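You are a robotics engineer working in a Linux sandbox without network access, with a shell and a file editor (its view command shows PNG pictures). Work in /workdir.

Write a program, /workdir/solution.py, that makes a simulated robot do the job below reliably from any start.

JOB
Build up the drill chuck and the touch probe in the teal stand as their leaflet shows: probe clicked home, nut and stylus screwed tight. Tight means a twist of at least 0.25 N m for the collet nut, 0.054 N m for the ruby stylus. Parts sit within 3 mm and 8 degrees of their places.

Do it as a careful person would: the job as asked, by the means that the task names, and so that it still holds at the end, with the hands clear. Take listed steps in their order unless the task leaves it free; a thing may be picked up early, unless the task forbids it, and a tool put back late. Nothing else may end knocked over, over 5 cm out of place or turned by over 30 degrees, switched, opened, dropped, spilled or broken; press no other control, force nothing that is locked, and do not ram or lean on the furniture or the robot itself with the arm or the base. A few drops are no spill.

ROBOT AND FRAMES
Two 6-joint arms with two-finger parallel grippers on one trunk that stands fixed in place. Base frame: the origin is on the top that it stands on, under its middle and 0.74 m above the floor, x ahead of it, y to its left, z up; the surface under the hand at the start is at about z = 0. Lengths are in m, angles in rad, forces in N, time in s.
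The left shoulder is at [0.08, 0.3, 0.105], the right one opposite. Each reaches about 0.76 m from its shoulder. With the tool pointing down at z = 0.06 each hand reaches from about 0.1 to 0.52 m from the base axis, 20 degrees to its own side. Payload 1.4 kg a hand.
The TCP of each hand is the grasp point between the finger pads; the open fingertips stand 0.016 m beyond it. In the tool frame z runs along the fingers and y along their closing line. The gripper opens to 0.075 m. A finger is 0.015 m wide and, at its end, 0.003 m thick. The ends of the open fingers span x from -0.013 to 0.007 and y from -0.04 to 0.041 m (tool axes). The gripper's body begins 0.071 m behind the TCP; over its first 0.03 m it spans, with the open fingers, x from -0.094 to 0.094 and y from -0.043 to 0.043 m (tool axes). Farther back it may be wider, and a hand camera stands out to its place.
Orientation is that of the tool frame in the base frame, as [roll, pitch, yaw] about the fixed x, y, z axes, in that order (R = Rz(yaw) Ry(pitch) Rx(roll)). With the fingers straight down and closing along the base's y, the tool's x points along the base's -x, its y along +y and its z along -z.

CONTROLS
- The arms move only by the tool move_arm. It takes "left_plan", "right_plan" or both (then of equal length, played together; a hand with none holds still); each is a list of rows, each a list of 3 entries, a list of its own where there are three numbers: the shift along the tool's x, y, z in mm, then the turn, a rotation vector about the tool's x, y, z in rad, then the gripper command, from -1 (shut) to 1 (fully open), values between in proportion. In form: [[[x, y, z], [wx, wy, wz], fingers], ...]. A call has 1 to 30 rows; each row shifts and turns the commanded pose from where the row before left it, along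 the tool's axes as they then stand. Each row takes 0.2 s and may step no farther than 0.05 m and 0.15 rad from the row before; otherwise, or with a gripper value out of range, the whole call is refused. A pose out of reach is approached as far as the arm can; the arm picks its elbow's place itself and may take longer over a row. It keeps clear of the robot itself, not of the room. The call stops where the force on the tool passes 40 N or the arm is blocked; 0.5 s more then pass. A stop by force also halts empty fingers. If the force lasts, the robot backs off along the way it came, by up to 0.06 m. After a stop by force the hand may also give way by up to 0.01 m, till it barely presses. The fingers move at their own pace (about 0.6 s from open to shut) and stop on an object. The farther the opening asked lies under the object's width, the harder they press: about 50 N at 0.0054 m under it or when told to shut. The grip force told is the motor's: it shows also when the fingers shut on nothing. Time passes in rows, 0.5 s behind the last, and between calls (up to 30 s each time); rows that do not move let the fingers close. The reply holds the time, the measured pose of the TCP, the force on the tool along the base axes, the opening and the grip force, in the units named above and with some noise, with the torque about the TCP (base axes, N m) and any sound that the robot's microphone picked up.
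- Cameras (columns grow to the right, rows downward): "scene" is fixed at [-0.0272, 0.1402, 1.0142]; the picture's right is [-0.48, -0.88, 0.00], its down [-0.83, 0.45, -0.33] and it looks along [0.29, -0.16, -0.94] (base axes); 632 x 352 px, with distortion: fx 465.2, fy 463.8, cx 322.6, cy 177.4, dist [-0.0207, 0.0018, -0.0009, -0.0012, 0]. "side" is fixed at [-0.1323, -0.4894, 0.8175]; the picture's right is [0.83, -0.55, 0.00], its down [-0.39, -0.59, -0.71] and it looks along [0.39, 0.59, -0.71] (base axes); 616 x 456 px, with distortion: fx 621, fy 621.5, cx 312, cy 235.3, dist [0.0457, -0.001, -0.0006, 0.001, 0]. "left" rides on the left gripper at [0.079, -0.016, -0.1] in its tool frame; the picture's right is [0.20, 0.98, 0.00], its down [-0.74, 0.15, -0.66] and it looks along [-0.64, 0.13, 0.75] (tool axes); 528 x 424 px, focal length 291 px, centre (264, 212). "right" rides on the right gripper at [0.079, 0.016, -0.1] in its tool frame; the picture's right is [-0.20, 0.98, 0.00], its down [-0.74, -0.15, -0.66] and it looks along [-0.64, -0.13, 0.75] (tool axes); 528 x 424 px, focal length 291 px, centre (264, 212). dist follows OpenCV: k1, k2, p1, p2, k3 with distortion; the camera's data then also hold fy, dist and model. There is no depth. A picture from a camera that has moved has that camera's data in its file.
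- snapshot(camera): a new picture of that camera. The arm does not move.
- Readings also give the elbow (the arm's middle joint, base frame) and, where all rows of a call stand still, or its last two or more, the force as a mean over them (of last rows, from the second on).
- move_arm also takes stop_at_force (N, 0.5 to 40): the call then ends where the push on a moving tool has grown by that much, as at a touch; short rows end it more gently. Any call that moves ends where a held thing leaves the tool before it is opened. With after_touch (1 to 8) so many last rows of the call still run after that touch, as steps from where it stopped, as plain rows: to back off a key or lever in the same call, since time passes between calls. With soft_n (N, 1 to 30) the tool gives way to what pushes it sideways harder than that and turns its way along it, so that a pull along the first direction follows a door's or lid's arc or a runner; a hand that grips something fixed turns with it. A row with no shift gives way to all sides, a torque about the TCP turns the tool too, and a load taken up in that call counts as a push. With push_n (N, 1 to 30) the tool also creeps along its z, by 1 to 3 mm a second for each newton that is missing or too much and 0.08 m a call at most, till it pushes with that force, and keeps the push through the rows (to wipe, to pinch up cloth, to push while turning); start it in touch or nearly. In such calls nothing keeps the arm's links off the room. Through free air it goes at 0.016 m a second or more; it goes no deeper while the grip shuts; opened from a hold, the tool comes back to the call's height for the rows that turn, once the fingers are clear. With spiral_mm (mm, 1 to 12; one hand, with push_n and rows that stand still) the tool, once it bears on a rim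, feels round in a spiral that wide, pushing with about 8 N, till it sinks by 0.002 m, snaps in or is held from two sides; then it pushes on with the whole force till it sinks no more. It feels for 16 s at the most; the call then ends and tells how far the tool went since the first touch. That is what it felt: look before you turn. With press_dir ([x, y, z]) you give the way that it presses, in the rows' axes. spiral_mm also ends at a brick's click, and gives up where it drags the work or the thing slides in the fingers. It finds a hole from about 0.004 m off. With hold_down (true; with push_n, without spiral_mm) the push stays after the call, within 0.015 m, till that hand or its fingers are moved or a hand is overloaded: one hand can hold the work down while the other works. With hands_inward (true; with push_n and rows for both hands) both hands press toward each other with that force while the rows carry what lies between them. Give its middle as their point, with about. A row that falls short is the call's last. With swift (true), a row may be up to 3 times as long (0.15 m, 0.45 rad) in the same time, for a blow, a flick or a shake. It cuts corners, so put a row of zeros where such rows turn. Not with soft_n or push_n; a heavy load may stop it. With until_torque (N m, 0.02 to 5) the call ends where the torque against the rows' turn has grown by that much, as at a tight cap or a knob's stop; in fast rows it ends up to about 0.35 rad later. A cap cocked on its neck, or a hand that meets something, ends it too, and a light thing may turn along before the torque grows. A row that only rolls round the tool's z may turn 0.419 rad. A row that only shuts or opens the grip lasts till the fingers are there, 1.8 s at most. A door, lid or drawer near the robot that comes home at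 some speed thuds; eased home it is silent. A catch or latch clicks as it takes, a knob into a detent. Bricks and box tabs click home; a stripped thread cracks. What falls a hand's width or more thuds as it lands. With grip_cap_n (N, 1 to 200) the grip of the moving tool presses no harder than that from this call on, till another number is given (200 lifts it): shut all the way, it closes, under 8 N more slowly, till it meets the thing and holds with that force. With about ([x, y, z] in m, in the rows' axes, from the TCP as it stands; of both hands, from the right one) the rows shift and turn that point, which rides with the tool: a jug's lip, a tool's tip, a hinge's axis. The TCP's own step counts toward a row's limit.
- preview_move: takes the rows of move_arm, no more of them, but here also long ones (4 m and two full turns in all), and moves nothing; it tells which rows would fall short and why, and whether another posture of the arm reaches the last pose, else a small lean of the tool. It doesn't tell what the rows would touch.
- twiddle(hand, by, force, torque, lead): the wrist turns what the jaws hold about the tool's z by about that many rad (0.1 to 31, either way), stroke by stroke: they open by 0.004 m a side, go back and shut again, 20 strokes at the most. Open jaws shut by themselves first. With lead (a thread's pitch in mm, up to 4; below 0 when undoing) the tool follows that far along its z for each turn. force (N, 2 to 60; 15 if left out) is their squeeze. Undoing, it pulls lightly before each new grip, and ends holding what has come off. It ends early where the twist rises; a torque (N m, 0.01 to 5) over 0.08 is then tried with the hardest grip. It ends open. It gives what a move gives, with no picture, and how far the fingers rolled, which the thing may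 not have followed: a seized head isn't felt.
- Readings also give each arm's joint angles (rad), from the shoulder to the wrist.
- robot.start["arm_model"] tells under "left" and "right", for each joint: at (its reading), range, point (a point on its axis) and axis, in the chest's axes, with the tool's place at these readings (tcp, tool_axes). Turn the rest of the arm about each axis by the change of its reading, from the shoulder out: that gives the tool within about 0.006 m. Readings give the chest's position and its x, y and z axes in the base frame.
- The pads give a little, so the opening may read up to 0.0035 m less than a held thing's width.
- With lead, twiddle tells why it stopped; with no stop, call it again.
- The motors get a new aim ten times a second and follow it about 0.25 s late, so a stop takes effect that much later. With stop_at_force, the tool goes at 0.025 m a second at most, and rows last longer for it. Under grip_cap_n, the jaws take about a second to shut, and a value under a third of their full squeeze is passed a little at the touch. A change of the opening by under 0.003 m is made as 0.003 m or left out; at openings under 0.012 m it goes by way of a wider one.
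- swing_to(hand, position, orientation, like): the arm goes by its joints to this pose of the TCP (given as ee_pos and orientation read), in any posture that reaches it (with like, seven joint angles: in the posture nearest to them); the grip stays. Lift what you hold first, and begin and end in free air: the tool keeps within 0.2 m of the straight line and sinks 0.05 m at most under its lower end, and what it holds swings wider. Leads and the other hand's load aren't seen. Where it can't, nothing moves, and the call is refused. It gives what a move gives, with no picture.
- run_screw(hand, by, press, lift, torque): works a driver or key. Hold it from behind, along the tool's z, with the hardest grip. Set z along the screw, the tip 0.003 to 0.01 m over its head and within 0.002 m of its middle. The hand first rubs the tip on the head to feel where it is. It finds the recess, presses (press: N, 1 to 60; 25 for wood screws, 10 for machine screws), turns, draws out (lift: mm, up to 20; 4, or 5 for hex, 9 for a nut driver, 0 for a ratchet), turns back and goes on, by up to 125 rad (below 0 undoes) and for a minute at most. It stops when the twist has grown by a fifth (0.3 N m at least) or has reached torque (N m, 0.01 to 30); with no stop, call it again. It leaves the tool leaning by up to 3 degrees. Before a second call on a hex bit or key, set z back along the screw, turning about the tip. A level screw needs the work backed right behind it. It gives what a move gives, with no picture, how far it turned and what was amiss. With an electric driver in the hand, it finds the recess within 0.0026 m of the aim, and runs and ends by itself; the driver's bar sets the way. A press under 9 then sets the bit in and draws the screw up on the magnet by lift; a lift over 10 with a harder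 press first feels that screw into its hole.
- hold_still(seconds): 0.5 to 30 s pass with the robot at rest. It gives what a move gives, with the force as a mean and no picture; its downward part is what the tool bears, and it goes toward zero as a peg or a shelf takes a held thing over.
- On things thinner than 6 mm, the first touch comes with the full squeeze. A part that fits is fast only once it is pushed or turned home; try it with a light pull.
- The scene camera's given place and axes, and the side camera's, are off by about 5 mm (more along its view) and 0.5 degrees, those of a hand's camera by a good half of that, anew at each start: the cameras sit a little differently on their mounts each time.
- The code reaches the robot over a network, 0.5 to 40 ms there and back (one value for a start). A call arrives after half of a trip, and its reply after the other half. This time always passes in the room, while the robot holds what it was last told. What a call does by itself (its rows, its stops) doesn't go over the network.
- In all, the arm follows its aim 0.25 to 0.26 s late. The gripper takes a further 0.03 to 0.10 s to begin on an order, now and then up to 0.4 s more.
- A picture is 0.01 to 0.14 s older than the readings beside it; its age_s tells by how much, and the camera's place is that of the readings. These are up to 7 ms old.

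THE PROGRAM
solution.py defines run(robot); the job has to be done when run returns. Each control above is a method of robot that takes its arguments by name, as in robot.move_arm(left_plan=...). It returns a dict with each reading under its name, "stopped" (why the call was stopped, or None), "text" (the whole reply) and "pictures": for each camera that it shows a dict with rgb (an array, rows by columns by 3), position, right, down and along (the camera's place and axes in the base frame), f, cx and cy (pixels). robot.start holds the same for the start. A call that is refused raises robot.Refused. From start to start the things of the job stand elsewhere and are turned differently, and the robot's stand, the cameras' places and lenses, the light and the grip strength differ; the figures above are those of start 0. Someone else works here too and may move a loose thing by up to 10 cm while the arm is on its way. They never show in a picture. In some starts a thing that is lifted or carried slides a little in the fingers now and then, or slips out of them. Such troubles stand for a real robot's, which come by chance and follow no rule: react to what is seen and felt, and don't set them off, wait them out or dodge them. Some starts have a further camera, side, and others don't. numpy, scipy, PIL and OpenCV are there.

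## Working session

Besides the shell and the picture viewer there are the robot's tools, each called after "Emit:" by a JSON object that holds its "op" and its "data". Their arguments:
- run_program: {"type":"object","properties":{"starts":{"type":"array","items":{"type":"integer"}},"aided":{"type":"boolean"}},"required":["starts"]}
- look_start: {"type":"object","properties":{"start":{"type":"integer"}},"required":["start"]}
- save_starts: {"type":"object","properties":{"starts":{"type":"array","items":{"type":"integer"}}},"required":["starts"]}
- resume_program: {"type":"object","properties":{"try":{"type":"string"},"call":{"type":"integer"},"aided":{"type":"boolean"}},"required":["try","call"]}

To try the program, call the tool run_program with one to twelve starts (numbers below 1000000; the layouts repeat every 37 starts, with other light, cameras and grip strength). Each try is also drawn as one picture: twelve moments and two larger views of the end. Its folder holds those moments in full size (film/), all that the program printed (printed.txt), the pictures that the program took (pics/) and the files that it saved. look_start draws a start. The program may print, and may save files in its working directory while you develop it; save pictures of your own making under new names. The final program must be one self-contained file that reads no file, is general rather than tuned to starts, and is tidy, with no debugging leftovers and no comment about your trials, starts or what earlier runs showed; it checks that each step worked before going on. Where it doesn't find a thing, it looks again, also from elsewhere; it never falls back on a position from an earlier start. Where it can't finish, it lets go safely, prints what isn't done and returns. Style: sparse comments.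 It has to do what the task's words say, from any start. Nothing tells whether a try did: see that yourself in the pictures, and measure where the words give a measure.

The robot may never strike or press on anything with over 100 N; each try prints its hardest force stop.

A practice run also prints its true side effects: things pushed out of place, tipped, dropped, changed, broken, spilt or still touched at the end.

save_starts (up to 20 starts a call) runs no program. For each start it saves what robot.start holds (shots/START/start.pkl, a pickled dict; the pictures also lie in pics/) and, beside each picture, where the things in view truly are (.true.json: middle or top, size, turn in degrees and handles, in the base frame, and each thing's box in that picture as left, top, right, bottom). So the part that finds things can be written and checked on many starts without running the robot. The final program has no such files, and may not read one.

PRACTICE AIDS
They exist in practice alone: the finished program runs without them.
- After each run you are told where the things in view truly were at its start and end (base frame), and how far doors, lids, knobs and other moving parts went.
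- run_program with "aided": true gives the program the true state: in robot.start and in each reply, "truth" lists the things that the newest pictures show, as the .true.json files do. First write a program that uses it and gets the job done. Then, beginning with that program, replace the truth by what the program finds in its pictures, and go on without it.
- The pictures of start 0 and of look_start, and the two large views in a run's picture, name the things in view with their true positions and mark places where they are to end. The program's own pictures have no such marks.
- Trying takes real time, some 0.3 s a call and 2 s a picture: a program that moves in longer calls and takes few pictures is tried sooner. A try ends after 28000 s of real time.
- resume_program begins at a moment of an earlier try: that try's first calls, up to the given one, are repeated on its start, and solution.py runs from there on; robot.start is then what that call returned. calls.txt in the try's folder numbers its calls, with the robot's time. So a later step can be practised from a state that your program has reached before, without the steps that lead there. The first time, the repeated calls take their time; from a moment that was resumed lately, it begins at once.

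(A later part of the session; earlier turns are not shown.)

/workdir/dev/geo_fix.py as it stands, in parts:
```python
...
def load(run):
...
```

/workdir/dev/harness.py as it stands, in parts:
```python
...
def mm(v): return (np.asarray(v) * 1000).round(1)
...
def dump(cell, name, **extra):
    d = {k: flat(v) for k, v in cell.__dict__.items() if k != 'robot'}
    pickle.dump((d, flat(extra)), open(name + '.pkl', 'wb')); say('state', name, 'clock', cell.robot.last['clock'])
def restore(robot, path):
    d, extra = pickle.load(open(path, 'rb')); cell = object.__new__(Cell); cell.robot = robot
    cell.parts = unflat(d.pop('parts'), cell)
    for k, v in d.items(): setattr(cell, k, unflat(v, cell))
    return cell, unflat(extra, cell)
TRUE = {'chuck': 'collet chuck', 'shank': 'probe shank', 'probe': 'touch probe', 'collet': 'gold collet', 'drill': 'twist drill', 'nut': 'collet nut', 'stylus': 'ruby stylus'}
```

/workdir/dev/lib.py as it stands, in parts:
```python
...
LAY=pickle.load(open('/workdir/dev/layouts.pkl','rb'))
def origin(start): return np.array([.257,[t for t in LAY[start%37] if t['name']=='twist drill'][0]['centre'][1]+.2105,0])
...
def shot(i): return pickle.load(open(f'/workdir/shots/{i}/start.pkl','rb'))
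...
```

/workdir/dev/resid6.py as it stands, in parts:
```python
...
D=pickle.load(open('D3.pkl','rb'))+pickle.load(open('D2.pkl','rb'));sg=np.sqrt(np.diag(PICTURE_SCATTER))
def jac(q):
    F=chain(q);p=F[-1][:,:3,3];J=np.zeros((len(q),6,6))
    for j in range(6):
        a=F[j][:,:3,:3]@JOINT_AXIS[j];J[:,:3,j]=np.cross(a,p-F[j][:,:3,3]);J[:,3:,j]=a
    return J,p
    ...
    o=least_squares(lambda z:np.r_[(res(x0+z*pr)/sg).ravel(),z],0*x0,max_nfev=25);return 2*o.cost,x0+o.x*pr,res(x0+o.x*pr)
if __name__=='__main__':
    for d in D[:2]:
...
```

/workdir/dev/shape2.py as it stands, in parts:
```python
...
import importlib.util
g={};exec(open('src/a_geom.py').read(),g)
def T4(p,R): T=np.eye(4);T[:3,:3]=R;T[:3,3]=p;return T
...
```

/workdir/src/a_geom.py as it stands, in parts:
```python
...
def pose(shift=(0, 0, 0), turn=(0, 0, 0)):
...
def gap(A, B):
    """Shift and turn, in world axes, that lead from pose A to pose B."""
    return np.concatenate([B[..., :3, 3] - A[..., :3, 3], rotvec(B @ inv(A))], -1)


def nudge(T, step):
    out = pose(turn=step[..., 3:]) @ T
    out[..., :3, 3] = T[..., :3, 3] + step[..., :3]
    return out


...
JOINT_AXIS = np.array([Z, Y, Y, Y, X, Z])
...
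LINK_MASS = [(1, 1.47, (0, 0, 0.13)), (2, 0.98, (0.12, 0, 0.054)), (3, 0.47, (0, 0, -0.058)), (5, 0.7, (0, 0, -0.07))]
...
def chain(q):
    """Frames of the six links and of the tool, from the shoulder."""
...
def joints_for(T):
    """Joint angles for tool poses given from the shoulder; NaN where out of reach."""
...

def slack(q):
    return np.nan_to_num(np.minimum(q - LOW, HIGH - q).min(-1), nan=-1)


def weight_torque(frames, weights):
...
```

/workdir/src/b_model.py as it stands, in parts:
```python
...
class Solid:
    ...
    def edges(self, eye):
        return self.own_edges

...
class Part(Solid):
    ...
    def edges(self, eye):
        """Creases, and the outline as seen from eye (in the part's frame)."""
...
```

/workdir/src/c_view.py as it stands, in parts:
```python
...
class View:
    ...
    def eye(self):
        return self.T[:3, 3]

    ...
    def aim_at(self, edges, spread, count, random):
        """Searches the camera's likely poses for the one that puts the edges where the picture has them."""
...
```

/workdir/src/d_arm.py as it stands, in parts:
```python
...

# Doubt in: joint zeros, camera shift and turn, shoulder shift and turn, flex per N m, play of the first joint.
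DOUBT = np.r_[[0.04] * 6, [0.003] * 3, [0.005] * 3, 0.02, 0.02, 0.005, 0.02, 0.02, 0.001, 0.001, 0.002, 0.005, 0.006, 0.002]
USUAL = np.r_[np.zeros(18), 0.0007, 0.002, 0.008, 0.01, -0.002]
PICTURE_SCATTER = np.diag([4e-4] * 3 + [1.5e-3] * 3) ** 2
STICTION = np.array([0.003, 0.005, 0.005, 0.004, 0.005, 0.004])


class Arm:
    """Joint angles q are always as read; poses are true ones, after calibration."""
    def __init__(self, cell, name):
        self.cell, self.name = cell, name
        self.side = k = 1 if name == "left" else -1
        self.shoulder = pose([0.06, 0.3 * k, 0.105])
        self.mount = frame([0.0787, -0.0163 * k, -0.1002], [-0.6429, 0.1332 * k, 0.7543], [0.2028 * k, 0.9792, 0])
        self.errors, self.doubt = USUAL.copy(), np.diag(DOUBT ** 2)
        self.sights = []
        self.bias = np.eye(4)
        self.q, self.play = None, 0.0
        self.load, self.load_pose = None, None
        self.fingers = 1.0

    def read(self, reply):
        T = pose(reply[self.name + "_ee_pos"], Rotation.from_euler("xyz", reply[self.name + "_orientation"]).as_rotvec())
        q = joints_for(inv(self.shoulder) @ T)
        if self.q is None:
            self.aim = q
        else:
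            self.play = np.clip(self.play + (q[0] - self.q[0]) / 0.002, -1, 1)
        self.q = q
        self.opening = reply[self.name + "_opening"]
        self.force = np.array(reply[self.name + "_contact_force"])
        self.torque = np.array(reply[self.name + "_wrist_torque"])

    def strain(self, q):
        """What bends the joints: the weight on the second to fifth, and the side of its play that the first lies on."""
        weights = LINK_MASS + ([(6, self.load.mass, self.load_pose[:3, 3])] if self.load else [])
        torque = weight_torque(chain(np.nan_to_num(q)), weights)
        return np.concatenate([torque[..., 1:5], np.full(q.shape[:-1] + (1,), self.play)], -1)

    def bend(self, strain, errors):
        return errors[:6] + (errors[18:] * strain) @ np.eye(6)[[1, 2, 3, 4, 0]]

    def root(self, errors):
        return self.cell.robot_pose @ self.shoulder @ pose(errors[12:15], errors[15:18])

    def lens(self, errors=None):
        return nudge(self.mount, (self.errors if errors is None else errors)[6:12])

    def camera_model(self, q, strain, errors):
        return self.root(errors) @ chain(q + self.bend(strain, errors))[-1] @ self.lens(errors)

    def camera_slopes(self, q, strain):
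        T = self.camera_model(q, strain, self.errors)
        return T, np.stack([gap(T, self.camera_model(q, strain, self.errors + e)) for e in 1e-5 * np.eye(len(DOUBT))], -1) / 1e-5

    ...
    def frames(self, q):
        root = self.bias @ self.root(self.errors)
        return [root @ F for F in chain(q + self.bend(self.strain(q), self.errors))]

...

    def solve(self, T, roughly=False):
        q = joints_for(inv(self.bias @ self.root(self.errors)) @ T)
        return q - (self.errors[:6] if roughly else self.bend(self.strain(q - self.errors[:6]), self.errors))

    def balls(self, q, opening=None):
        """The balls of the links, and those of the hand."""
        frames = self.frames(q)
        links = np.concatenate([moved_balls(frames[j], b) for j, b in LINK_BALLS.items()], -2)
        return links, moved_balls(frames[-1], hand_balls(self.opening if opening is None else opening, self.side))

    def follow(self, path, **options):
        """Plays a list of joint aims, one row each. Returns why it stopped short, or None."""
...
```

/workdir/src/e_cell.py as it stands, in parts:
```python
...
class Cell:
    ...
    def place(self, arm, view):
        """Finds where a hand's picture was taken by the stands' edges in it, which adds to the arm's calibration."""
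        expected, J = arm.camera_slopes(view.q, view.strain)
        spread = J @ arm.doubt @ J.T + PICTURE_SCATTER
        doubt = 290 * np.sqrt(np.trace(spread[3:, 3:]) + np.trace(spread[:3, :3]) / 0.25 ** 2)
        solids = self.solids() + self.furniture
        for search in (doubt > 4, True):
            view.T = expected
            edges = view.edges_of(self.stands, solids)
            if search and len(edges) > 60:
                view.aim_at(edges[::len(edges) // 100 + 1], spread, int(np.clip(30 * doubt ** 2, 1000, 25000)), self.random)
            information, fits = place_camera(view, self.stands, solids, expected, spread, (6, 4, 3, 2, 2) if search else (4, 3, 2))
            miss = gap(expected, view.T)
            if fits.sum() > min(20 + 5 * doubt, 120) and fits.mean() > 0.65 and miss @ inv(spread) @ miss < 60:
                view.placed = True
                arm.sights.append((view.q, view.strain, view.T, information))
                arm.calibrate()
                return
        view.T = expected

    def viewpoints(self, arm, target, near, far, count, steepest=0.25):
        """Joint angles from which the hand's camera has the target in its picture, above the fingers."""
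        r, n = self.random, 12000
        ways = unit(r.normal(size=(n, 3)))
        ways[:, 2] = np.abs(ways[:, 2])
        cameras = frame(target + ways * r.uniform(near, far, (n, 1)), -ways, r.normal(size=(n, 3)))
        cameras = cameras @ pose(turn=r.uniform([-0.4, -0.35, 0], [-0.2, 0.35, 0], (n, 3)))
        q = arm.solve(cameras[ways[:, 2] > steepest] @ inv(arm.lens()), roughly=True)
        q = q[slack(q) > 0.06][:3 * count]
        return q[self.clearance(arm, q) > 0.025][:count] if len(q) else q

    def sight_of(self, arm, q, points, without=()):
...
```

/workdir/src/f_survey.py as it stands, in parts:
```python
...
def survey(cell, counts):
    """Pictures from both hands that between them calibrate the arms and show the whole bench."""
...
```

```bash
cd /workdir/dev && cat > resid8.py <<'E'
from resid6 import *
def fit(d,lam,w,clip=None,norm_=None):
    name,root,mount,q,st,T,dr,tau=d
    pr=np.r_[DOUBT*np.r_[[2]*6,[1]*6,1,1,2,1,1,.1,[1]*5],.006,.006,.008,.002,.002,.002];x0=np.r_[USUAL,0,0,0,.002,.002,-.001]
    J,p=jac(q);W=np.r_[1,1,1,w,w,w];Jw=J*W[:,None];P=Jw.swapaxes(1,2)@inv(Jw@Jw.swapaxes(1,2)+lam**2*np.eye(6))*W
    def res(x):
        dq=x[:6]+(x[18:23]*st)@np.eye(6)[[1,2,3,4,0]]+np.tanh(tau/.1)*[0,x[26],0,0,x[27],0]+dr*[0,0,0,0,0,x[28]]
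        c=np.hstack([x[12:15]+np.cross(x[15:18],p),np.tile(x[15:18],(len(q),1))]);c=(P@c[...,None])[...,0]
        if clip: c=np.clip(c,-clip,clip)
        if norm_: c=c*np.minimum(1,norm_/np.abs(c).max(1,keepdims=True))
        return gap(pose([x[23],x[24],0],x[25]*Z)@root@chain(q+dq+c)[-1]@nudge(mount,x[6:12]),T)
    o=least_squares(lambda z:np.r_[(res(x0+z*pr)/sg).ravel(),z],0*x0,max_nfev=30);return 2*o.cost,x0+o.x*pr,res(x0+o.x*pr)
if __name__=='__main__':
    for w in (.1,.3,1):
        print(w,[(lam,round(fit(D[0],lam,w)[0]),round(fit(D[0],lam,w,.3)[0]),round(fit(D[0],lam,w,None,.3)[0])) for lam in (.001,.005,.01,.02)])
    for d in D:
        c,x,r=fit(d,.01,1);print(d[0],len(d[3]),round(c),mm(x[:6]).round(),mm(x[12:17]).round(),mm(x[18:]))
E
python resid8.py
```

```text
0.1 [(0.001, 1300, 1342, 1374), (0.005, 1310, 1310, 1378), (0.01, 1444, 1294, 1470), (0.02, 2579, 2579, 2579)]
0.3 [(0.001, 1300, 1342, 1374), (0.005, 1281, 1323, 1363), (0.01, 1235, 1269, 1344), (0.02, 1220, 1177, 1365)]
1 [(0.001, 1299, 1342, 1374), (0.005, 1278, 1325, 1363), (0.01, 1223, 1275, 1341), (0.02, 1146, 1174, 1313)]
start31r 30 1223 [  -2.    3.  -24. -146.  -27.    6.] [-30.   0.   3.  12. -13.] [ 1.3  5.7  4.7  5.2 -0.  -0.8  8.8 -3.6  1.2 -0.2 -0.7]
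_start4r 30 241 [-7. -1. -0. 62.  0. 22.] [ 18.   2.  -3.   2. -14.] [ 0.9  2.   5.8  9.  -1.8  8.  -0.3  5.3  0.2  2.1 -0.9]
_start0l 8 39 [-10.  -2.  16.  30.  20.  10.] [ 12.  -5.   4.  -0. -14.] [ 1.1  1.9 10.4 10.2 -3.   0.   2.3 -0.9  0.8  1.  -0.8]
_start0r 7 14 [ -6.  -1.  -2.  54.  -0. -22.] [  8.  -0.  -3.   1. -14.] [ 0.9  1.   7.  14.  -1.8  2.5 -0.9  1.9  2.   4.4 -0.8]
start14l 8 25 [ 6.  5. 13. 18. -3. 47.] [ 15.   7.   3.   0. -16.] [ 0.6  1.4 10.5  8.7 -2.2 -3.5  2.2 -1.2  0.6  1.6 -0.9]
start14r 7 22 [ -4.   0. -10. -33.  33.  42.] [-4.  4.  1. -7. -4.] [-0.2  2.2  5.6  8.1 -1.7  2.1  1.6  1.9  2.   1.3 -1. ]
_start1l 7 32 [ -2.   1.  -7. -71.  -4.  17.] [-14.   2.   2.   7. -14.] [ 0.7  2.5 10.1 10.3 -3.6 -6.2 -3.7  3.8  1.9  2.1 -1.2]
_start1r 7 39 [ -5.   5.   9. -18.  28.  17.] [ -4.  -4.   0.  -5. -26.] [ 1.1  1.   6.   8.6 -1.9 -0.3 -0.8  0.  -0.7  1.7  1.2]
start10l 8 46 [  8.   7.   7.  28. -13.  71.] [  8.  -2.  -0.   3. -23.] [ 0.9  1.5  4.1  4.8 -1.1 -4.   6.7 -0.6  3.3  2.1 -0.1]
start10r 7 72 [  1.  -6.   2.  32.  15. -41.] [ 12.   1.  -3.  -9. -13.] [ 1.2  0.8  3.2  9.2 -2.8 -4.4 -1.4 -2.4 -0.8  0.4  0.4]
start16l 8 49 [  3.  13.  -5. -29. -13.  22.] [ -8.  -3.  -1.  -1. -27.] [ 1.1  1.6  0.5  4.2 -2.1 -8.3  1.8 -1.6  4.   0.7 -0.7]
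start16r 2 3 [-25.   5.   9.  47. -22.  15.] [ -6.   7.   4.   1. -12.] [ 0.5  1.8  7.8 10.  -2.9 -0.8  0.6 -1.4  2.   2.  -0.5]
start22l 8 110 [  3.   6. -22.  75. -22.  19.] [ 19.   6.  -5.   4. -15.] [  1.2   3.    6.2  12.5  -2.5   1.8 -14.7   4.5  -0.2   3.5  -0.5]
start22r 7 29 [-8. 16. -0. 58. 20. 25.] [ 16.  -5.  -3.  -3. -29.] [ 0.8  1.   8.6  7.5 -2.4 -1.4 -4.8  0.7  2.   1.4  0.4]
start27l 8 35 [  5.   3. -13. -91. -10. -73.] [-17.  -2.   2.   1. -18.] [ 1.3  3.9  6.2 10.2 -1.9  2.8 -5.7  0.7  2.5  1.6 -1.5]
start27r 7 34 [-11. -10.   3.  40.  19.  76.] [11.  3. -2. -2. -0.] [ 1.   0.3  6.4  4.  -2.8  1.4 -6.2  2.9 -0.3  0.3 -0.5]
start29l 8 80 [ -0.  -5.   4.  25.  14. -19.] [ 13.  -0.   2.  -1. -12.] [ 1.8  3.  19.7  5.6  2.   0.6 -2.5  0.6  0.   2.8 -1.3]
start29r 7 31 [ 24.  -5.  11.   4. -69.  -2.] [ 10.   4.  -1.   1. -19.] [ 1.2  0.8  6.7  6.  -1.4  0.4 -1.1  0.9 -0.1  1.  -0.4]
_start3l 8 43 [-4. 20.  2. 40. 26. 82.] [ 16.   0.  -1.  -2. -34.] [ 0.7  2.5  3.7 13.  -3.4  0.9 -2.5  0.5 -0.2  2.2 -0. ]
_start3r 7 43 [-20.   3.   5. -27.  59.  10.] [ -6.   1.   0.  -1. -21.] [ 0.9  0.8  1.7 11.7 -2.3  3.2 -6.6  4.2  2.8  3.6 -0.8]
start31l 8 28 [ 13.  -2.  -9.  12. -56. -33.] [  7.   5.  -1.   6. -11.] [ 0.8  2.1  8.8  6.6 -3.1  1.8  8.3 -3.9  2.   2.5 -1.5]
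start31r 7 931 [  22.    6.  -14. -130.  -68.   -3.] [-31. -26.   4.  32.  20.] [  0.1  -1.3   8.8  -5.7   8.4   0.1  37.7 -13.4  -3.9 -16.1  -0.4]
_start4l 8 54 [  5.   0. -15.  24. -11.  14.] [  9.  -0.  -3.   2. -14.] [ 0.5  2.7  5.6 15.6 -2.8  6.5  0.4 -2.8  4.6  1.   1. ]
_start4r 7 86 [ -6.  -4. -11.  64.   4.  21.] [ 18.   1.  -5.  -4. -16.] [ 0.9  3.5  7.7  6.2 -3.4  8.7  1.5  5.1  1.7  1.3  0.2]
_start9l 8 76 [  5.  13. -27.  19. -15.  12.] [  2.  -3.  -2.  -3. -26.] [ 1.   4.6 12.5 15.9 -1.4  0.9  6.3 -2.7  2.   3.5 -1.6]
_start9r 7 22 [-20.   4.   3.   2.  50.  59.] [ -5.   2.  -1.  -6. -21.] [ 1.5  1.3  6.4  8.7 -3.1  6.   0.7  2.5  0.2  2.9 -0.7]/workdir/dev/resid8.py:10: RuntimeWarning: divide by zero encountered in divide
  if norm_: c=c*np.minimum(1,norm_/np.abs(c).max(1,keepdims=True))
```

```bash
cd /workdir/dev && cat > t4.py <<'E'
from resid8 import *
a=D[0];b=[d for d in D[2:] if d[0]=='start31r'][0]
print(a[1]-b[1])
d=a[:3]+tuple(np.concatenate([u,v]) for u,v in zip(a[3:],b[3:]))
J,p=jac(d[3]);sv=np.linalg.svd(J)[1][:,-1];k=sv>.075;print(k[30:])
d=d[:3]+tuple(x[k] for x in d[3:])
c,x,r=fit(d,.01,1);print(round(c));print(mm(r[-7:]),d[3][-7:].round(2))
E
python t4.py
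```

```text
[[ 0.  0.  0. -0.]
 [-0.  0.  0. -0.]
 [ 0.  0.  0.  0.]
 [ 0.  0.  0.  0.]]
[ True  True False  True  True  True  True]
363
[[ 0.6 -0.2 -0.3  0.   0.4 -1.1]
 [ 0.8 -0.3 -0.3  2.3 -2.  -1.3]
 [ 0.1  0.2  0.   0.9 -0.2  1.6]
 [-2.7 -0.6  0.2 -0.2 -0.2 14. ]
 [-0.5  0.8  0.6 -0.9  0.8 -1.8]
 [-0.   0.1  0.  -1.  -1.  -1.4]
 [ 0.5 -0.2 -0.2  0.5 -0.3  1.1]] [[ 0.72 -0.36  0.21 -0.33  0.34 -0.42]
 [ 0.74 -0.12  0.15 -0.41  0.31 -0.35]
 [ 0.67 -0.19  0.22 -0.4   0.34 -0.75]
 [ 0.97 -0.36  0.26 -0.29  0.11 -0.74]
 [ 0.79  0.27 -0.31 -0.22  0.53 -1.91]
 [ 0.92 -0.17  0.19 -0.3   0.28 -1.08]
 [ 0.93 -0.39  0.28 -0.4   0.27 -0.34]]
```

```bash
cd /workdir && python - <<'E'
import re
s=open('src/d_arm.py').read()
a=s.index("# Doubt in:");b=s.index("PICTURE_SCATTER =")
s=s[:a]+'''# What sets the true arm apart from its readings, each with its usual value and its doubt.
USUAL, DOUBT = np.array(
    [(0, 0.015)] * 3 + [(0, 0.065), (0, 0.04), (0, 0.05)]  # joint zeros
    + [(0.004, 0.015), (0, 0.006), (0, 0.004), (0, 0.007), (-0.016, 0.01), (0, 0.001)]  # shift and turn of the whole reach
    + [(0.0009, 0.0004), (0.002, 0.0012), (0.007, 0.003), (0.009, 0.004)]  # flex per N m
    + [(0.0015, 0.002), (0.002, 0.0015), (-0.002, 0.001), (-0.001, 0.001)]  # play
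    + [(0, 0.003)] * 3 + [(0, 0.005)] * 3  # the camera's mount
    + [(0, 0.006), (0, 0.006), (0, 0.006)]).T  # the shoulder's place and heading
'''+s[b:]
s=s.replace("STICTION = np.array([0.003, 0.005, 0.005, 0.004, 0.005, 0.004])\n","")
s=s.replace("self.q, self.play = None, 0.0","self.q, self.play = None, np.zeros(6)")
s=s.replace("np.clip(self.play + (q[0] - self.q[0]) / 0.002, -1, 1)","np.clip(self.play + (q - self.q) / 0.002, -1, 1)")
a=s.index("    def strain(");b=s.index("    def camera_slopes")
s=s[:a]+'''    def strain(self, q):
        """How far each of the first twenty errors puts the joints off their readings."""
        frames, eye = chain(np.nan_to_num(q, nan=0.5)), np.eye(6)
        torque = weight_torque(frames, LINK_MASS + ([(6, self.load.mass, self.load_pose[:3, 3])] if self.load else []))
        J = jacobian(frames)
        reach = np.tile(eye, q.shape[:-1] + (1, 1))
        reach[..., :3, 3:] = np.cross(frames[-1][..., None, :3, 3], np.eye(3))
        reach = J.swapaxes(-1, -2) @ np.linalg.solve(J @ J.swapaxes(-1, -2) + 1e-4 * eye, reach)
        return np.concatenate([0 * J + eye, reach, (eye * torque[..., None])[..., 1:5],
                               (eye * np.tanh(10 * torque[..., None]))[..., [1, 4]], (0 * J + eye * self.play)[..., [0, 5]]], -1)

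    def root(self, errors):
        return self.cell.robot_pose @ self.shoulder @ pose([*errors[26:28], 0], errors[28] * Z)

    def lens(self, errors=None):
        return nudge(self.mount, (self.errors if errors is None else errors)[20:26])

    def camera_model(self, q, strain, errors):
        return self.root(errors) @ chain(q + strain @ errors[:20])[-1] @ self.lens(errors)

'''+s[b:]
s=s.replace("chain(q + self.bend(self.strain(q), self.errors))]","chain(q + self.strain(q) @ self.errors[:20])]")
a=s.index("    def solve(");b=s.index("    def balls")
s=s[:a]+'''    def solve(self, T, roughly=False):
        T = inv(self.bias @ self.root(self.errors)) @ T
        shifted = inv(pose(self.errors[6:9], self.errors[9:12])) @ T
        q = joints_for(shifted) - self.errors[:6]
        for _ in range(0 if roughly else 3):
            known = np.nan_to_num(q, nan=0.5)
            shifted = nudge(shifted, gap(chain(known + self.strain(known) @ self.errors[:20])[-1], T))
            q = joints_for(shifted) - self.errors[:6] + 0 * q
        return q

'''+s[b:]
open('src/d_arm.py','w').write(s)
s=open('src/a_geom.py').read()
s=s.replace('''def slack(q):''','''def jacobian(frames):
    axes = np.stack([F[..., :3, :3] @ axis for F, axis in zip(frames, JOINT_AXIS)], -2)
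    levers = np.stack([frames[-1][..., :3, 3] - F[..., :3, 3] for F in frames[:6]], -2)
    return np.concatenate([np.cross(axes, levers), axes], -1).swapaxes(-1, -2)


def nimbleness(q):
    """Near zero where the arm is close to a posture that it can't be steered in."""
    return np.linalg.svd(jacobian(chain(q)), compute_uv=False)[..., -1]


def slack(q):''')
open('src/a_geom.py','w').write(s)
s=open('src/e_cell.py').read()
s=s.replace('''        q = q[slack(q) > 0.06][:3 * count]
''','''        q = q[slack(q) > 0.06]
        q = q[nimbleness(q) > 0.08][:3 * count] if len(q) else q
''')
s=s.replace('''        for search in (doubt > 4, True):''','''        for search in (doubt > 4, 1, 2):''')
s=s.replace("view.aim_at(edges[::len(edges) // 100 + 1], spread, int(","view.aim_at(edges[::len(edges) // 100 + 1], search * spread, int(")
s=s.replace("fits.mean() > 0.65 and miss","fits.mean() > (0.8 if search else 0.7) and miss")
open('src/e_cell.py','w').write(s)
E
cd dev && cat > recal.py <<'E'
from lib import *
class Fake: start=shot(0)
for run in sorted(glob.glob('../runs/009_*')+glob.glob('../runs/010_*')+glob.glob('../runs/011_*')):
    cell,ex=restore(Fake(),run+'/survey.pkl');L=pickle.load(open(run+'/log.pkl','rb'));t=time.time()
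    cell.arms=[Arm(cell,'left'),Arm(cell,'right')];V=iter(ex['views']);out=[];miss=[]
    for n,k,r in L:
        if 'left_ee_pos' in r:
            for a in cell.arms: a.read(r)
        if n=='snapshot' and k['camera'] in('left','right'):
            v=next(V);a=cell.arms[k['camera']=='right'];v.camera=a.name;v.placed=False;v.q=a.q;v.strain=a.strain(a.q);T=a.tool;cell.place(a,v);out.append(int(v.placed))
            miss.append(norm(gap(T,v.T@inv(a.lens()))[:3]))
    for v in ex['views']:
        if not v.placed: cell.place(cell.arms[v.camera=='right'],v)
    for v in ex['wide']: v.camera='scene' if v.rgb.shape[0]==352 else 'side'
    print(run[-7:],''.join(map(str,out)),sum(v.placed for v in ex['views']),round(time.time()-t),mm(miss))
    q=np.array([v.q for v in ex['views']]);q=q[nimbleness(q)>.07];a=cell.arms[1]
    e=np.abs(a.solve(a.frames(q)[-1])-q).max()
    if e>2e-4: print('solve',e)
    cell.robot.last={'clock':0};say=lambda *a:0;dump(cell,run+'/survey2',**ex)
E
python recal.py
```

```text
_start0 111111111111111 15 3 [10.5  2.   0.9  1.2  1.   0.5  0.2  0.1 11.3  2.4  2.9  1.3  1.3  0.2  0.2]
state ../runs/009_start0/survey2 clock 0
start14 111111111111111 15 3 [ 8.9  3.6  0.2  2.4  0.9  0.3  0.6  0.3 17.8  1.8  0.5  0.4  0.5  0.3  0.3]
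state ../runs/009_start14/survey2 clock 0
_start1 111111111111111 15 3 [12.   7.6  1.1  3.2  1.1  1.3  0.3  0.5  9.9  3.   2.9  2.4  1.1  0.5  0.9]
state ../runs/010_start1/survey2 clock 0
start10 111111111111111 15 3 [7.7 6.7 2.7 0.5 0.6 0.8 0.8 0.5 6.6 2.9 0.3 1.4 1.  0.5 0.8]
state ../runs/010_start10/survey2 clock 0
start16 11111111111 11 3 [12.3  7.9  3.   1.5  1.1  0.6  0.3  0.7  9.1  1.   0.6]
state ../runs/010_start16/survey2 clock 0
start22 111111111111111 15 3 [5.2 3.9 2.6 2.1 1.5 2.  0.4 1.  6.5 8.8 3.5 0.7 1.  0.6 0.6]
state ../runs/010_start22/survey2 clock 0
start27 111111111111111 15 3 [12.3  5.3  1.2  1.1  0.3  0.4  1.2  1.2 14.   2.8  1.7  2.5  1.7  0.6  0.5]
state ../runs/010_start27/survey2 clock 0
start29 111111111111111 15 3 [ 8.3  7.5  3.   3.   1.1  0.6  1.   1.3 14.4  7.2  2.9  0.8  0.7  0.6  0.8]
state ../runs/010_start29/survey2 clock 0
_start3 111111111111111 15 3 [14.4  4.8  3.1  0.8  1.4  0.7  0.5  0.6  8.3  1.9  3.6  2.7  1.1  0.8  1. ]
state ../runs/010_start3/survey2 clock 0
start31 111111111101111 14 5 [12.1  2.5  2.7  1.2  2.2  0.5  0.2  0.7 34.8  1.7  0.   6.   2.6  2.   0.8]
state ../runs/010_start31/survey2 clock 0
_start4 111111111111111 15 4 [ 5.9  3.5  1.4  2.4  1.9  0.6  0.5  0.6 14.4  3.9  1.3  4.   1.6  2.8  1.3]
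state ../runs/010_start4/survey2 clock 0
_start9 111111111111111 15 3 [6.9 3.5 1.5 0.6 1.9 1.2 1.1 0.7 7.6 3.7 1.5 0.4 0.5 0.7 0.2]
state ../runs/010_start9/survey2 clock 0
start31 111101011111111111111111101111 29 7 [37.2 10.8  1.3  5.7  0.   2.9  0.   0.4  1.1  1.4  3.7  2.   2.6  0.2  0.3  0.7  3.9  0.4  0.4  0.2  0.5  0.1  0.1  0.3  0.4  0.   0.2  0.1  0.2  0.3]
state ../runs/011_start31/survey2 clock 0
_start4 111111111111111111111111111111 30 2 [16.   5.2  2.4  0.5  0.1  0.5  0.9  0.3  0.4  0.6  0.5  0.7  0.8  0.9  0.5  0.4  0.3  0.3  0.9  0.6  1.   0.3  0.1  0.5  0.6  0.3  0.2  0.4  0.2  0.1]
state ../runs/011_start4/survey2 clock 0
```

```bash
cd /workdir/dev && cat > t4.py <<'E'
from lib import *
for t in LAY[0]: 
    if t['name'] in TRUE.values(): print(t)
for i in range(37):
    o=origin(i);s=f'{i:2d} y0={o[1]:.2f} '
    for n in('chuck','shank','probe','collet'):
        t=[t for t in LAY[i] if t['name']==TRUE[n]]
        if not t: s+=n+' -- ';continue
        t=t[0];c=np.array(t['centre'])-o;s+=f"| {n[:2]} {c[0]*1000:4.0f} {c[1]*1000:4.0f} {c[2]*1000:2.0f} "+' '.join(f'{t[k]:4.0f}' for k in t if k.startswith(('turn','tilt','tipp')) and np.isscalar(t[k]) and n!='collet')
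    print(s)
E
python t4.py; sed -n 1,40p geo_parts.py
```

```text
{'name': 'collet chuck', 'centre': [0.347, 0.047, 0.022], 'size': [0.043, 0.046, 0.118], 'yaw': 165.0, 'tilt': 90, 'foot_top_z': [0.0, 0.043]}
{'name': 'gold collet', 'centre': [0.127, 0.047, 0.016], 'size': [0.024, 0.024, 0.032], 'yaw': -58.0, 'tilt': 0, 'foot_top_z': [0.0, 0.032]}
{'name': 'twist drill', 'centre': [0.199, -0.14, 0.052], 'size': [0.012, 0.012, 0.096], 'yaw': -90.0, 'tilt': 0, 'foot_top_z': [0.004, 0.1]}
{'name': 'probe shank', 'centre': [0.409, 0.224, 0.018], 'size': [0.043, 0.046, 0.104], 'yaw': 171.0, 'tilt': 75, 'foot_top_z': [-0.026, 0.062], 'box': [56, 42, 224, 150]}
{'name': 'collet nut', 'centre': [0.271, -0.085, 0.032], 'size': [0.041, 0.041, 0.023], 'yaw': -100.0, 'tilt': 0, 'foot_top_z': [0.02, 0.043]}
{'name': 'touch probe', 'centre': [0.38, 0.127, 0.02], 'size': [0.04, 0.04, 0.057], 'yaw': 4.0, 'tilt': 90, 'foot_top_z': [-0.004, 0.043], 'box': [0, 0, 42, 76]}
{'name': 'ruby stylus', 'centre': [0.261, -0.14, 0.047], 'size': [0.014, 0.014, 0.065], 'yaw': -90.0, 'tilt': 0, 'foot_top_z': [0.014, 0.079]}
 0 y0=0.07 | ch   90  -23 22   90| sh  152  154 18   75| pr  123   57 20   90| co -130  -23 16 
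 1 y0=0.07 | ch   77  290 22   90| sh   74   19 20   84| pr  111  128 20   90| co -131 -128 16 
 2 y0=0.07 | ch  111  105 21   85| sh  106    5 20   84| pr  -85   74 20   90| co -145 -191 16 
 3 y0=0.07 | ch -135   98 19   76| sh  -88   40 20   84| pr   94  -97 20   90| co  118  109 16 
 4 y0=0.07 | ch  105   84 22   90| sh  149  179 18   76| pr   96 -103 20   90| co -101  -37 16 
 5 y0=0.17 | ch   92   23 23   90| sh  -31  248 20   84| pr  -94   34 20   90| co  107  -72 16 
 6 y0=0.17 | ch   73   70 22   90| sh   85  -49 20   84| pr -199  -61 20   90| co -120  -71 16 
 7 y0=0.02 | ch -134  145 22   90| sh   95  -31 20   84| pr   89   90 20   90| co  -82  -33 16 
 8 y0=-0.03 | ch -102  220 22   90| sh  -96   81 20   84| pr   95  -44 20   90| co  114 -128 16 
 9 y0=-0.03 | ch  102  -53 22   90| sh -107  196 20   84| pr   47  110 20   90| co -136  -53 16 
10 y0=0.07 | ch   43  232 22   90| sh -101   66 20   84| pr  111   19 20   90| co  103   93 16 
11 y0=0.07 | ch  117    4 22   90| sh  -80   23 20   84| pr  -96 -282 20   90| co  131 -245 16 
12 y0=0.07 | ch  107   18 23   90| sh -104   82 22   90| pr  145 -176 20   90| co  -77  -59 16 
13 y0=0.27 | ch   91  103 22   90| sh  -63  267 20   84| pr -170 -128 20   90| co  -90   10 16 
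14 y0=0.37 | ch -120  174 22   90| sh  149   -3 52  180| pr  102  -78 20   90| co  129 -178 16 
15 y0=0.07 | ch -104 -118 23   90| sh   94  -76 20   84| pr -158   72 20   90| co  136 -148 16 
16 y0=0.37 | ch  -28  114 23   90| sh -134  138 20   84| pr  116  -73 20   90| co -141 -218 16 
17 y0=0.07 | ch -135  -90 20   75| sh   90   79 20   84| pr -180   89 20   90| co   75  -31 16 
18 y0=0.27 | ch   -9  235 22   90| sh  115   88 18   75| pr   98  -32 20   90| co  122 -111 16 
19 y0=0.02 | ch -106   41 22   90| sh   75   92 20   84| pr -153  -68 20   90| co  103  -10 16 
20 y0=0.07 | ch   72  232 22   90| sh -116  168 18   75| pr   70  -18 20   90| co   57  -92 16 
21 y0=0.07 | ch   76  108 22   90| sh  -81  -23 20   84| pr -231 -184 20   90| co -204   31 16 
22 y0=0.07 | ch   38  240 22   90| sh   77  -45 20   84| pr  -63   10 20   90| co -184    7 16 
23 y0=0.12 | ch  -11  256 22   90| sh  114  114 20   84| pr  108   -2 20   90| co  124 -104 16 
24 y0=0.02 | ch -140  145 22   90| sh   85  -94 18   75| pr -138  -18 20   90| co -164  -52 16 
25 y0=0.07 | ch  -34  241 22   90| sh  140 -108 23   90| pr -125   25 20   90| co -141 -304 16 
26 y0=-0.03 | ch   62  252 22   90| sh  -54  256 20   84| pr   99  -56 20   90| co -130  -98 16 
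27 y0=0.02 | ch  100   70 22   90| sh  118  234 20   84| pr  125 -204 20   90| co -143  130 16 
28 y0=-0.03 | ch -101  110 20   75| sh -143  162 17   76| pr  119 -154 20   90| co -100   56 16 
29 y0=0.07 | ch -113  -64 22   90| sh  -95  105 20   84| pr    1  122 20   90| co   87  100 16 
30 y0=0.07 | ch -111  -32 22   90| sh    1  226 18   75| pr  102   40 20   90| co -103  108 16 
31 y0=-0.03 | ch   69  233 22   90| sh  100  -94 22   90| pr  -83  -72 20   90| co   92   98 16 
32 y0=0.07 | ch -132   18 22   90| sh   75   31 22   90| pr -163 -123 20   90| co -260 -219 16 
33 y0=-0.03 | ch   51  280 22   90| sh  -60  256 20   84| pr -188 -124 20   90| co  -83   68 16 
34 y0=0.17 | ch  -23  238 19   76| sh  104  -81 20   84| pr -158  -34 20   90| co -116    8 16 
35 y0=0.07 | ch   55  111 22   90| sh   68  -66 20   84| pr  -71  -41 20   90| co -212 -160 16 
36 y0=0.07 | ch  158  -62 23   90| sh  -61    6 17   76| pr   97   38 20   90| co -171 -218 16 
from closeups import *
# profiles in mm: list of (z,r) expressions; extra circles
HOLD=[('z0','rs0'),('z1','rs1'),('z2','rs1'),('z3','rn'),('zt','rn'),('zt','rt'),('0','rg'),('0','rf'),('za','rf'),('zb','rv'),('zc','rf'),('zf','rf')]
hp=dict(z0=-68,z1=-66,z2=-63,z3=-61,rs0=3,rs1=4.5,rn=3,zt=-48,rt=9,rg=15.9,rf=23,za=7,zb=10.5,zc=14,rv=19.5,zf=20)
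SP={'collet chuck':(HOLD+[('zf','rh'),('zh','rh'),('zh','rh2'),('ze','rh2')],[('ze','rb')],dict(hp,rh=15.5,zh=38,rh2=16,ze=50,rb=12.5)),
'probe shank':(HOLD+[('zf','rh'),('ze','rh')],[('ze','rb')],dict(hp,rh=20,ze=36,rb=9)),
'touch probe':([('z0','rs'),('0','rs'),('0','r'),('za','r'),('zb','r'),('zc','r'),('ze','re')],[('ze','rb')],dict(z0=-12,rs=9,r=20,za=10,zb=20,zc=35,ze=45,re=12,rb=2.5)),
'gold collet':([('0','r0'),('za','r1'),('ze','r1')],[('ze','rb')],dict(r0=9,za=27,r1=12,ze=32,rb=7)),
'twist drill':([('0','r'),('za','r'),('zb','r'),('ze','0.3')],[],dict(r=6,za=42,zb=92,ze=96)),
'collet nut':([('0','r'),('za','r'),('ze','re')],[('ze','rb')],dict(r=20.3,za=17,ze=23,re=17,rb=8)),
'ruby stylus':([('-6','2'),('0','2'),('0','r'),('za','r'),('za','rs'),('zb','rs'),('zb+1.5','rr*.8'),('ze-rr','rr'),('ze-1.5','rr*.8'),('ze','1')],[],dict(r=7,za=10,rs=2,zb=51,ze=59,rr=4))}
def prof(n,g): return [np.array([[eval(a,{},g),eval(b,{},g)] for a,b in L]).reshape(-1,2)/1000 for L in SP[n][:2]]
def ledges(pr,ex,eye):
    E=[circle((0,0,z),r,16) for z,r in np.vstack([pr,ex])]
    rho=np.hypot(*eye[:2]);te=np.arctan2(eye[1],eye[0])
    for (z0,r0),(z1,r1) in zip(pr,pr[1:]):
        c=(r0+(r1-r0)/max(z1-z0,1e-6)*(eye[2]-z0))/rho;ok=abs(c)<1 and z1-z0>2e-3
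        for k in(-1,1):
            t=te+k*np.arccos(np.clip(c,-1,1));e=line((r0*np.cos(t),r0*np.sin(t),z0),(r1*np.cos(t),r1*np.sin(t),z1+1e-9),6)
            E.append(e if ok else e*0+[0,0,.005,1,0,0])
    return np.vstack(E)
def cones(pr): return [(0,0,z0,z1,r0,r1) for (z0,r0),(z1,r1) in zip(pr,pr[1:]) if z1-z0>5e-4]
def wedges(n,g,p,R,v):
    pr,ex=prof(n,g);eye=R.T@(v.p-p);E=ledges(pr,ex,eye);return np.hstack([p+E[:,:3]@R.T,E[:,3:]@R.T]),E,eye,pr
def pvis(n,g,p,R,v):
    W,E,eye,pr=wedges(n,g,p,R,v);u=v.project(W[:,:3])
    return np.flatnonzero(v.sees(u)&~hidden(E[:,:3],eye,[],cones(pr))&~hidden(W[:,:3],v.p,*model(G,v.dy)[1:])&(W[:,2]>0)),W
def frame(a): a=unit(np.array(a,float));x=unit(np.cross([0.01,1,0.02],a));return np.column_stack([x,np.cross(a,x),a])
if __name__=='__main__':
  V=list(views());ims=[]
  for n,(_,_,g) in SP.items():
    pr=prof(n,g)[0];mid=(pr[0,0]+pr[-1,0])/2;O={}
    for run in sorted({v.run for v in V}):
        VV=[v for v in V if v.run==run];t=VV[0].T[n];c=np.array(t['centre'])
        VV=sorted([v for v in VV if len(pvis(n,g,c,np.eye(3),v)[0])>40],key=lambda v:np.linalg.norm(v.p-c))[:25]
        if t['tilt']==0: R=np.eye(3)
        else:
            best=0
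            for a in np.radians(t['yaw']+np.arange(0,360,90)):
              for a in a+np.radians([-6,-3,0,3,6]):
```

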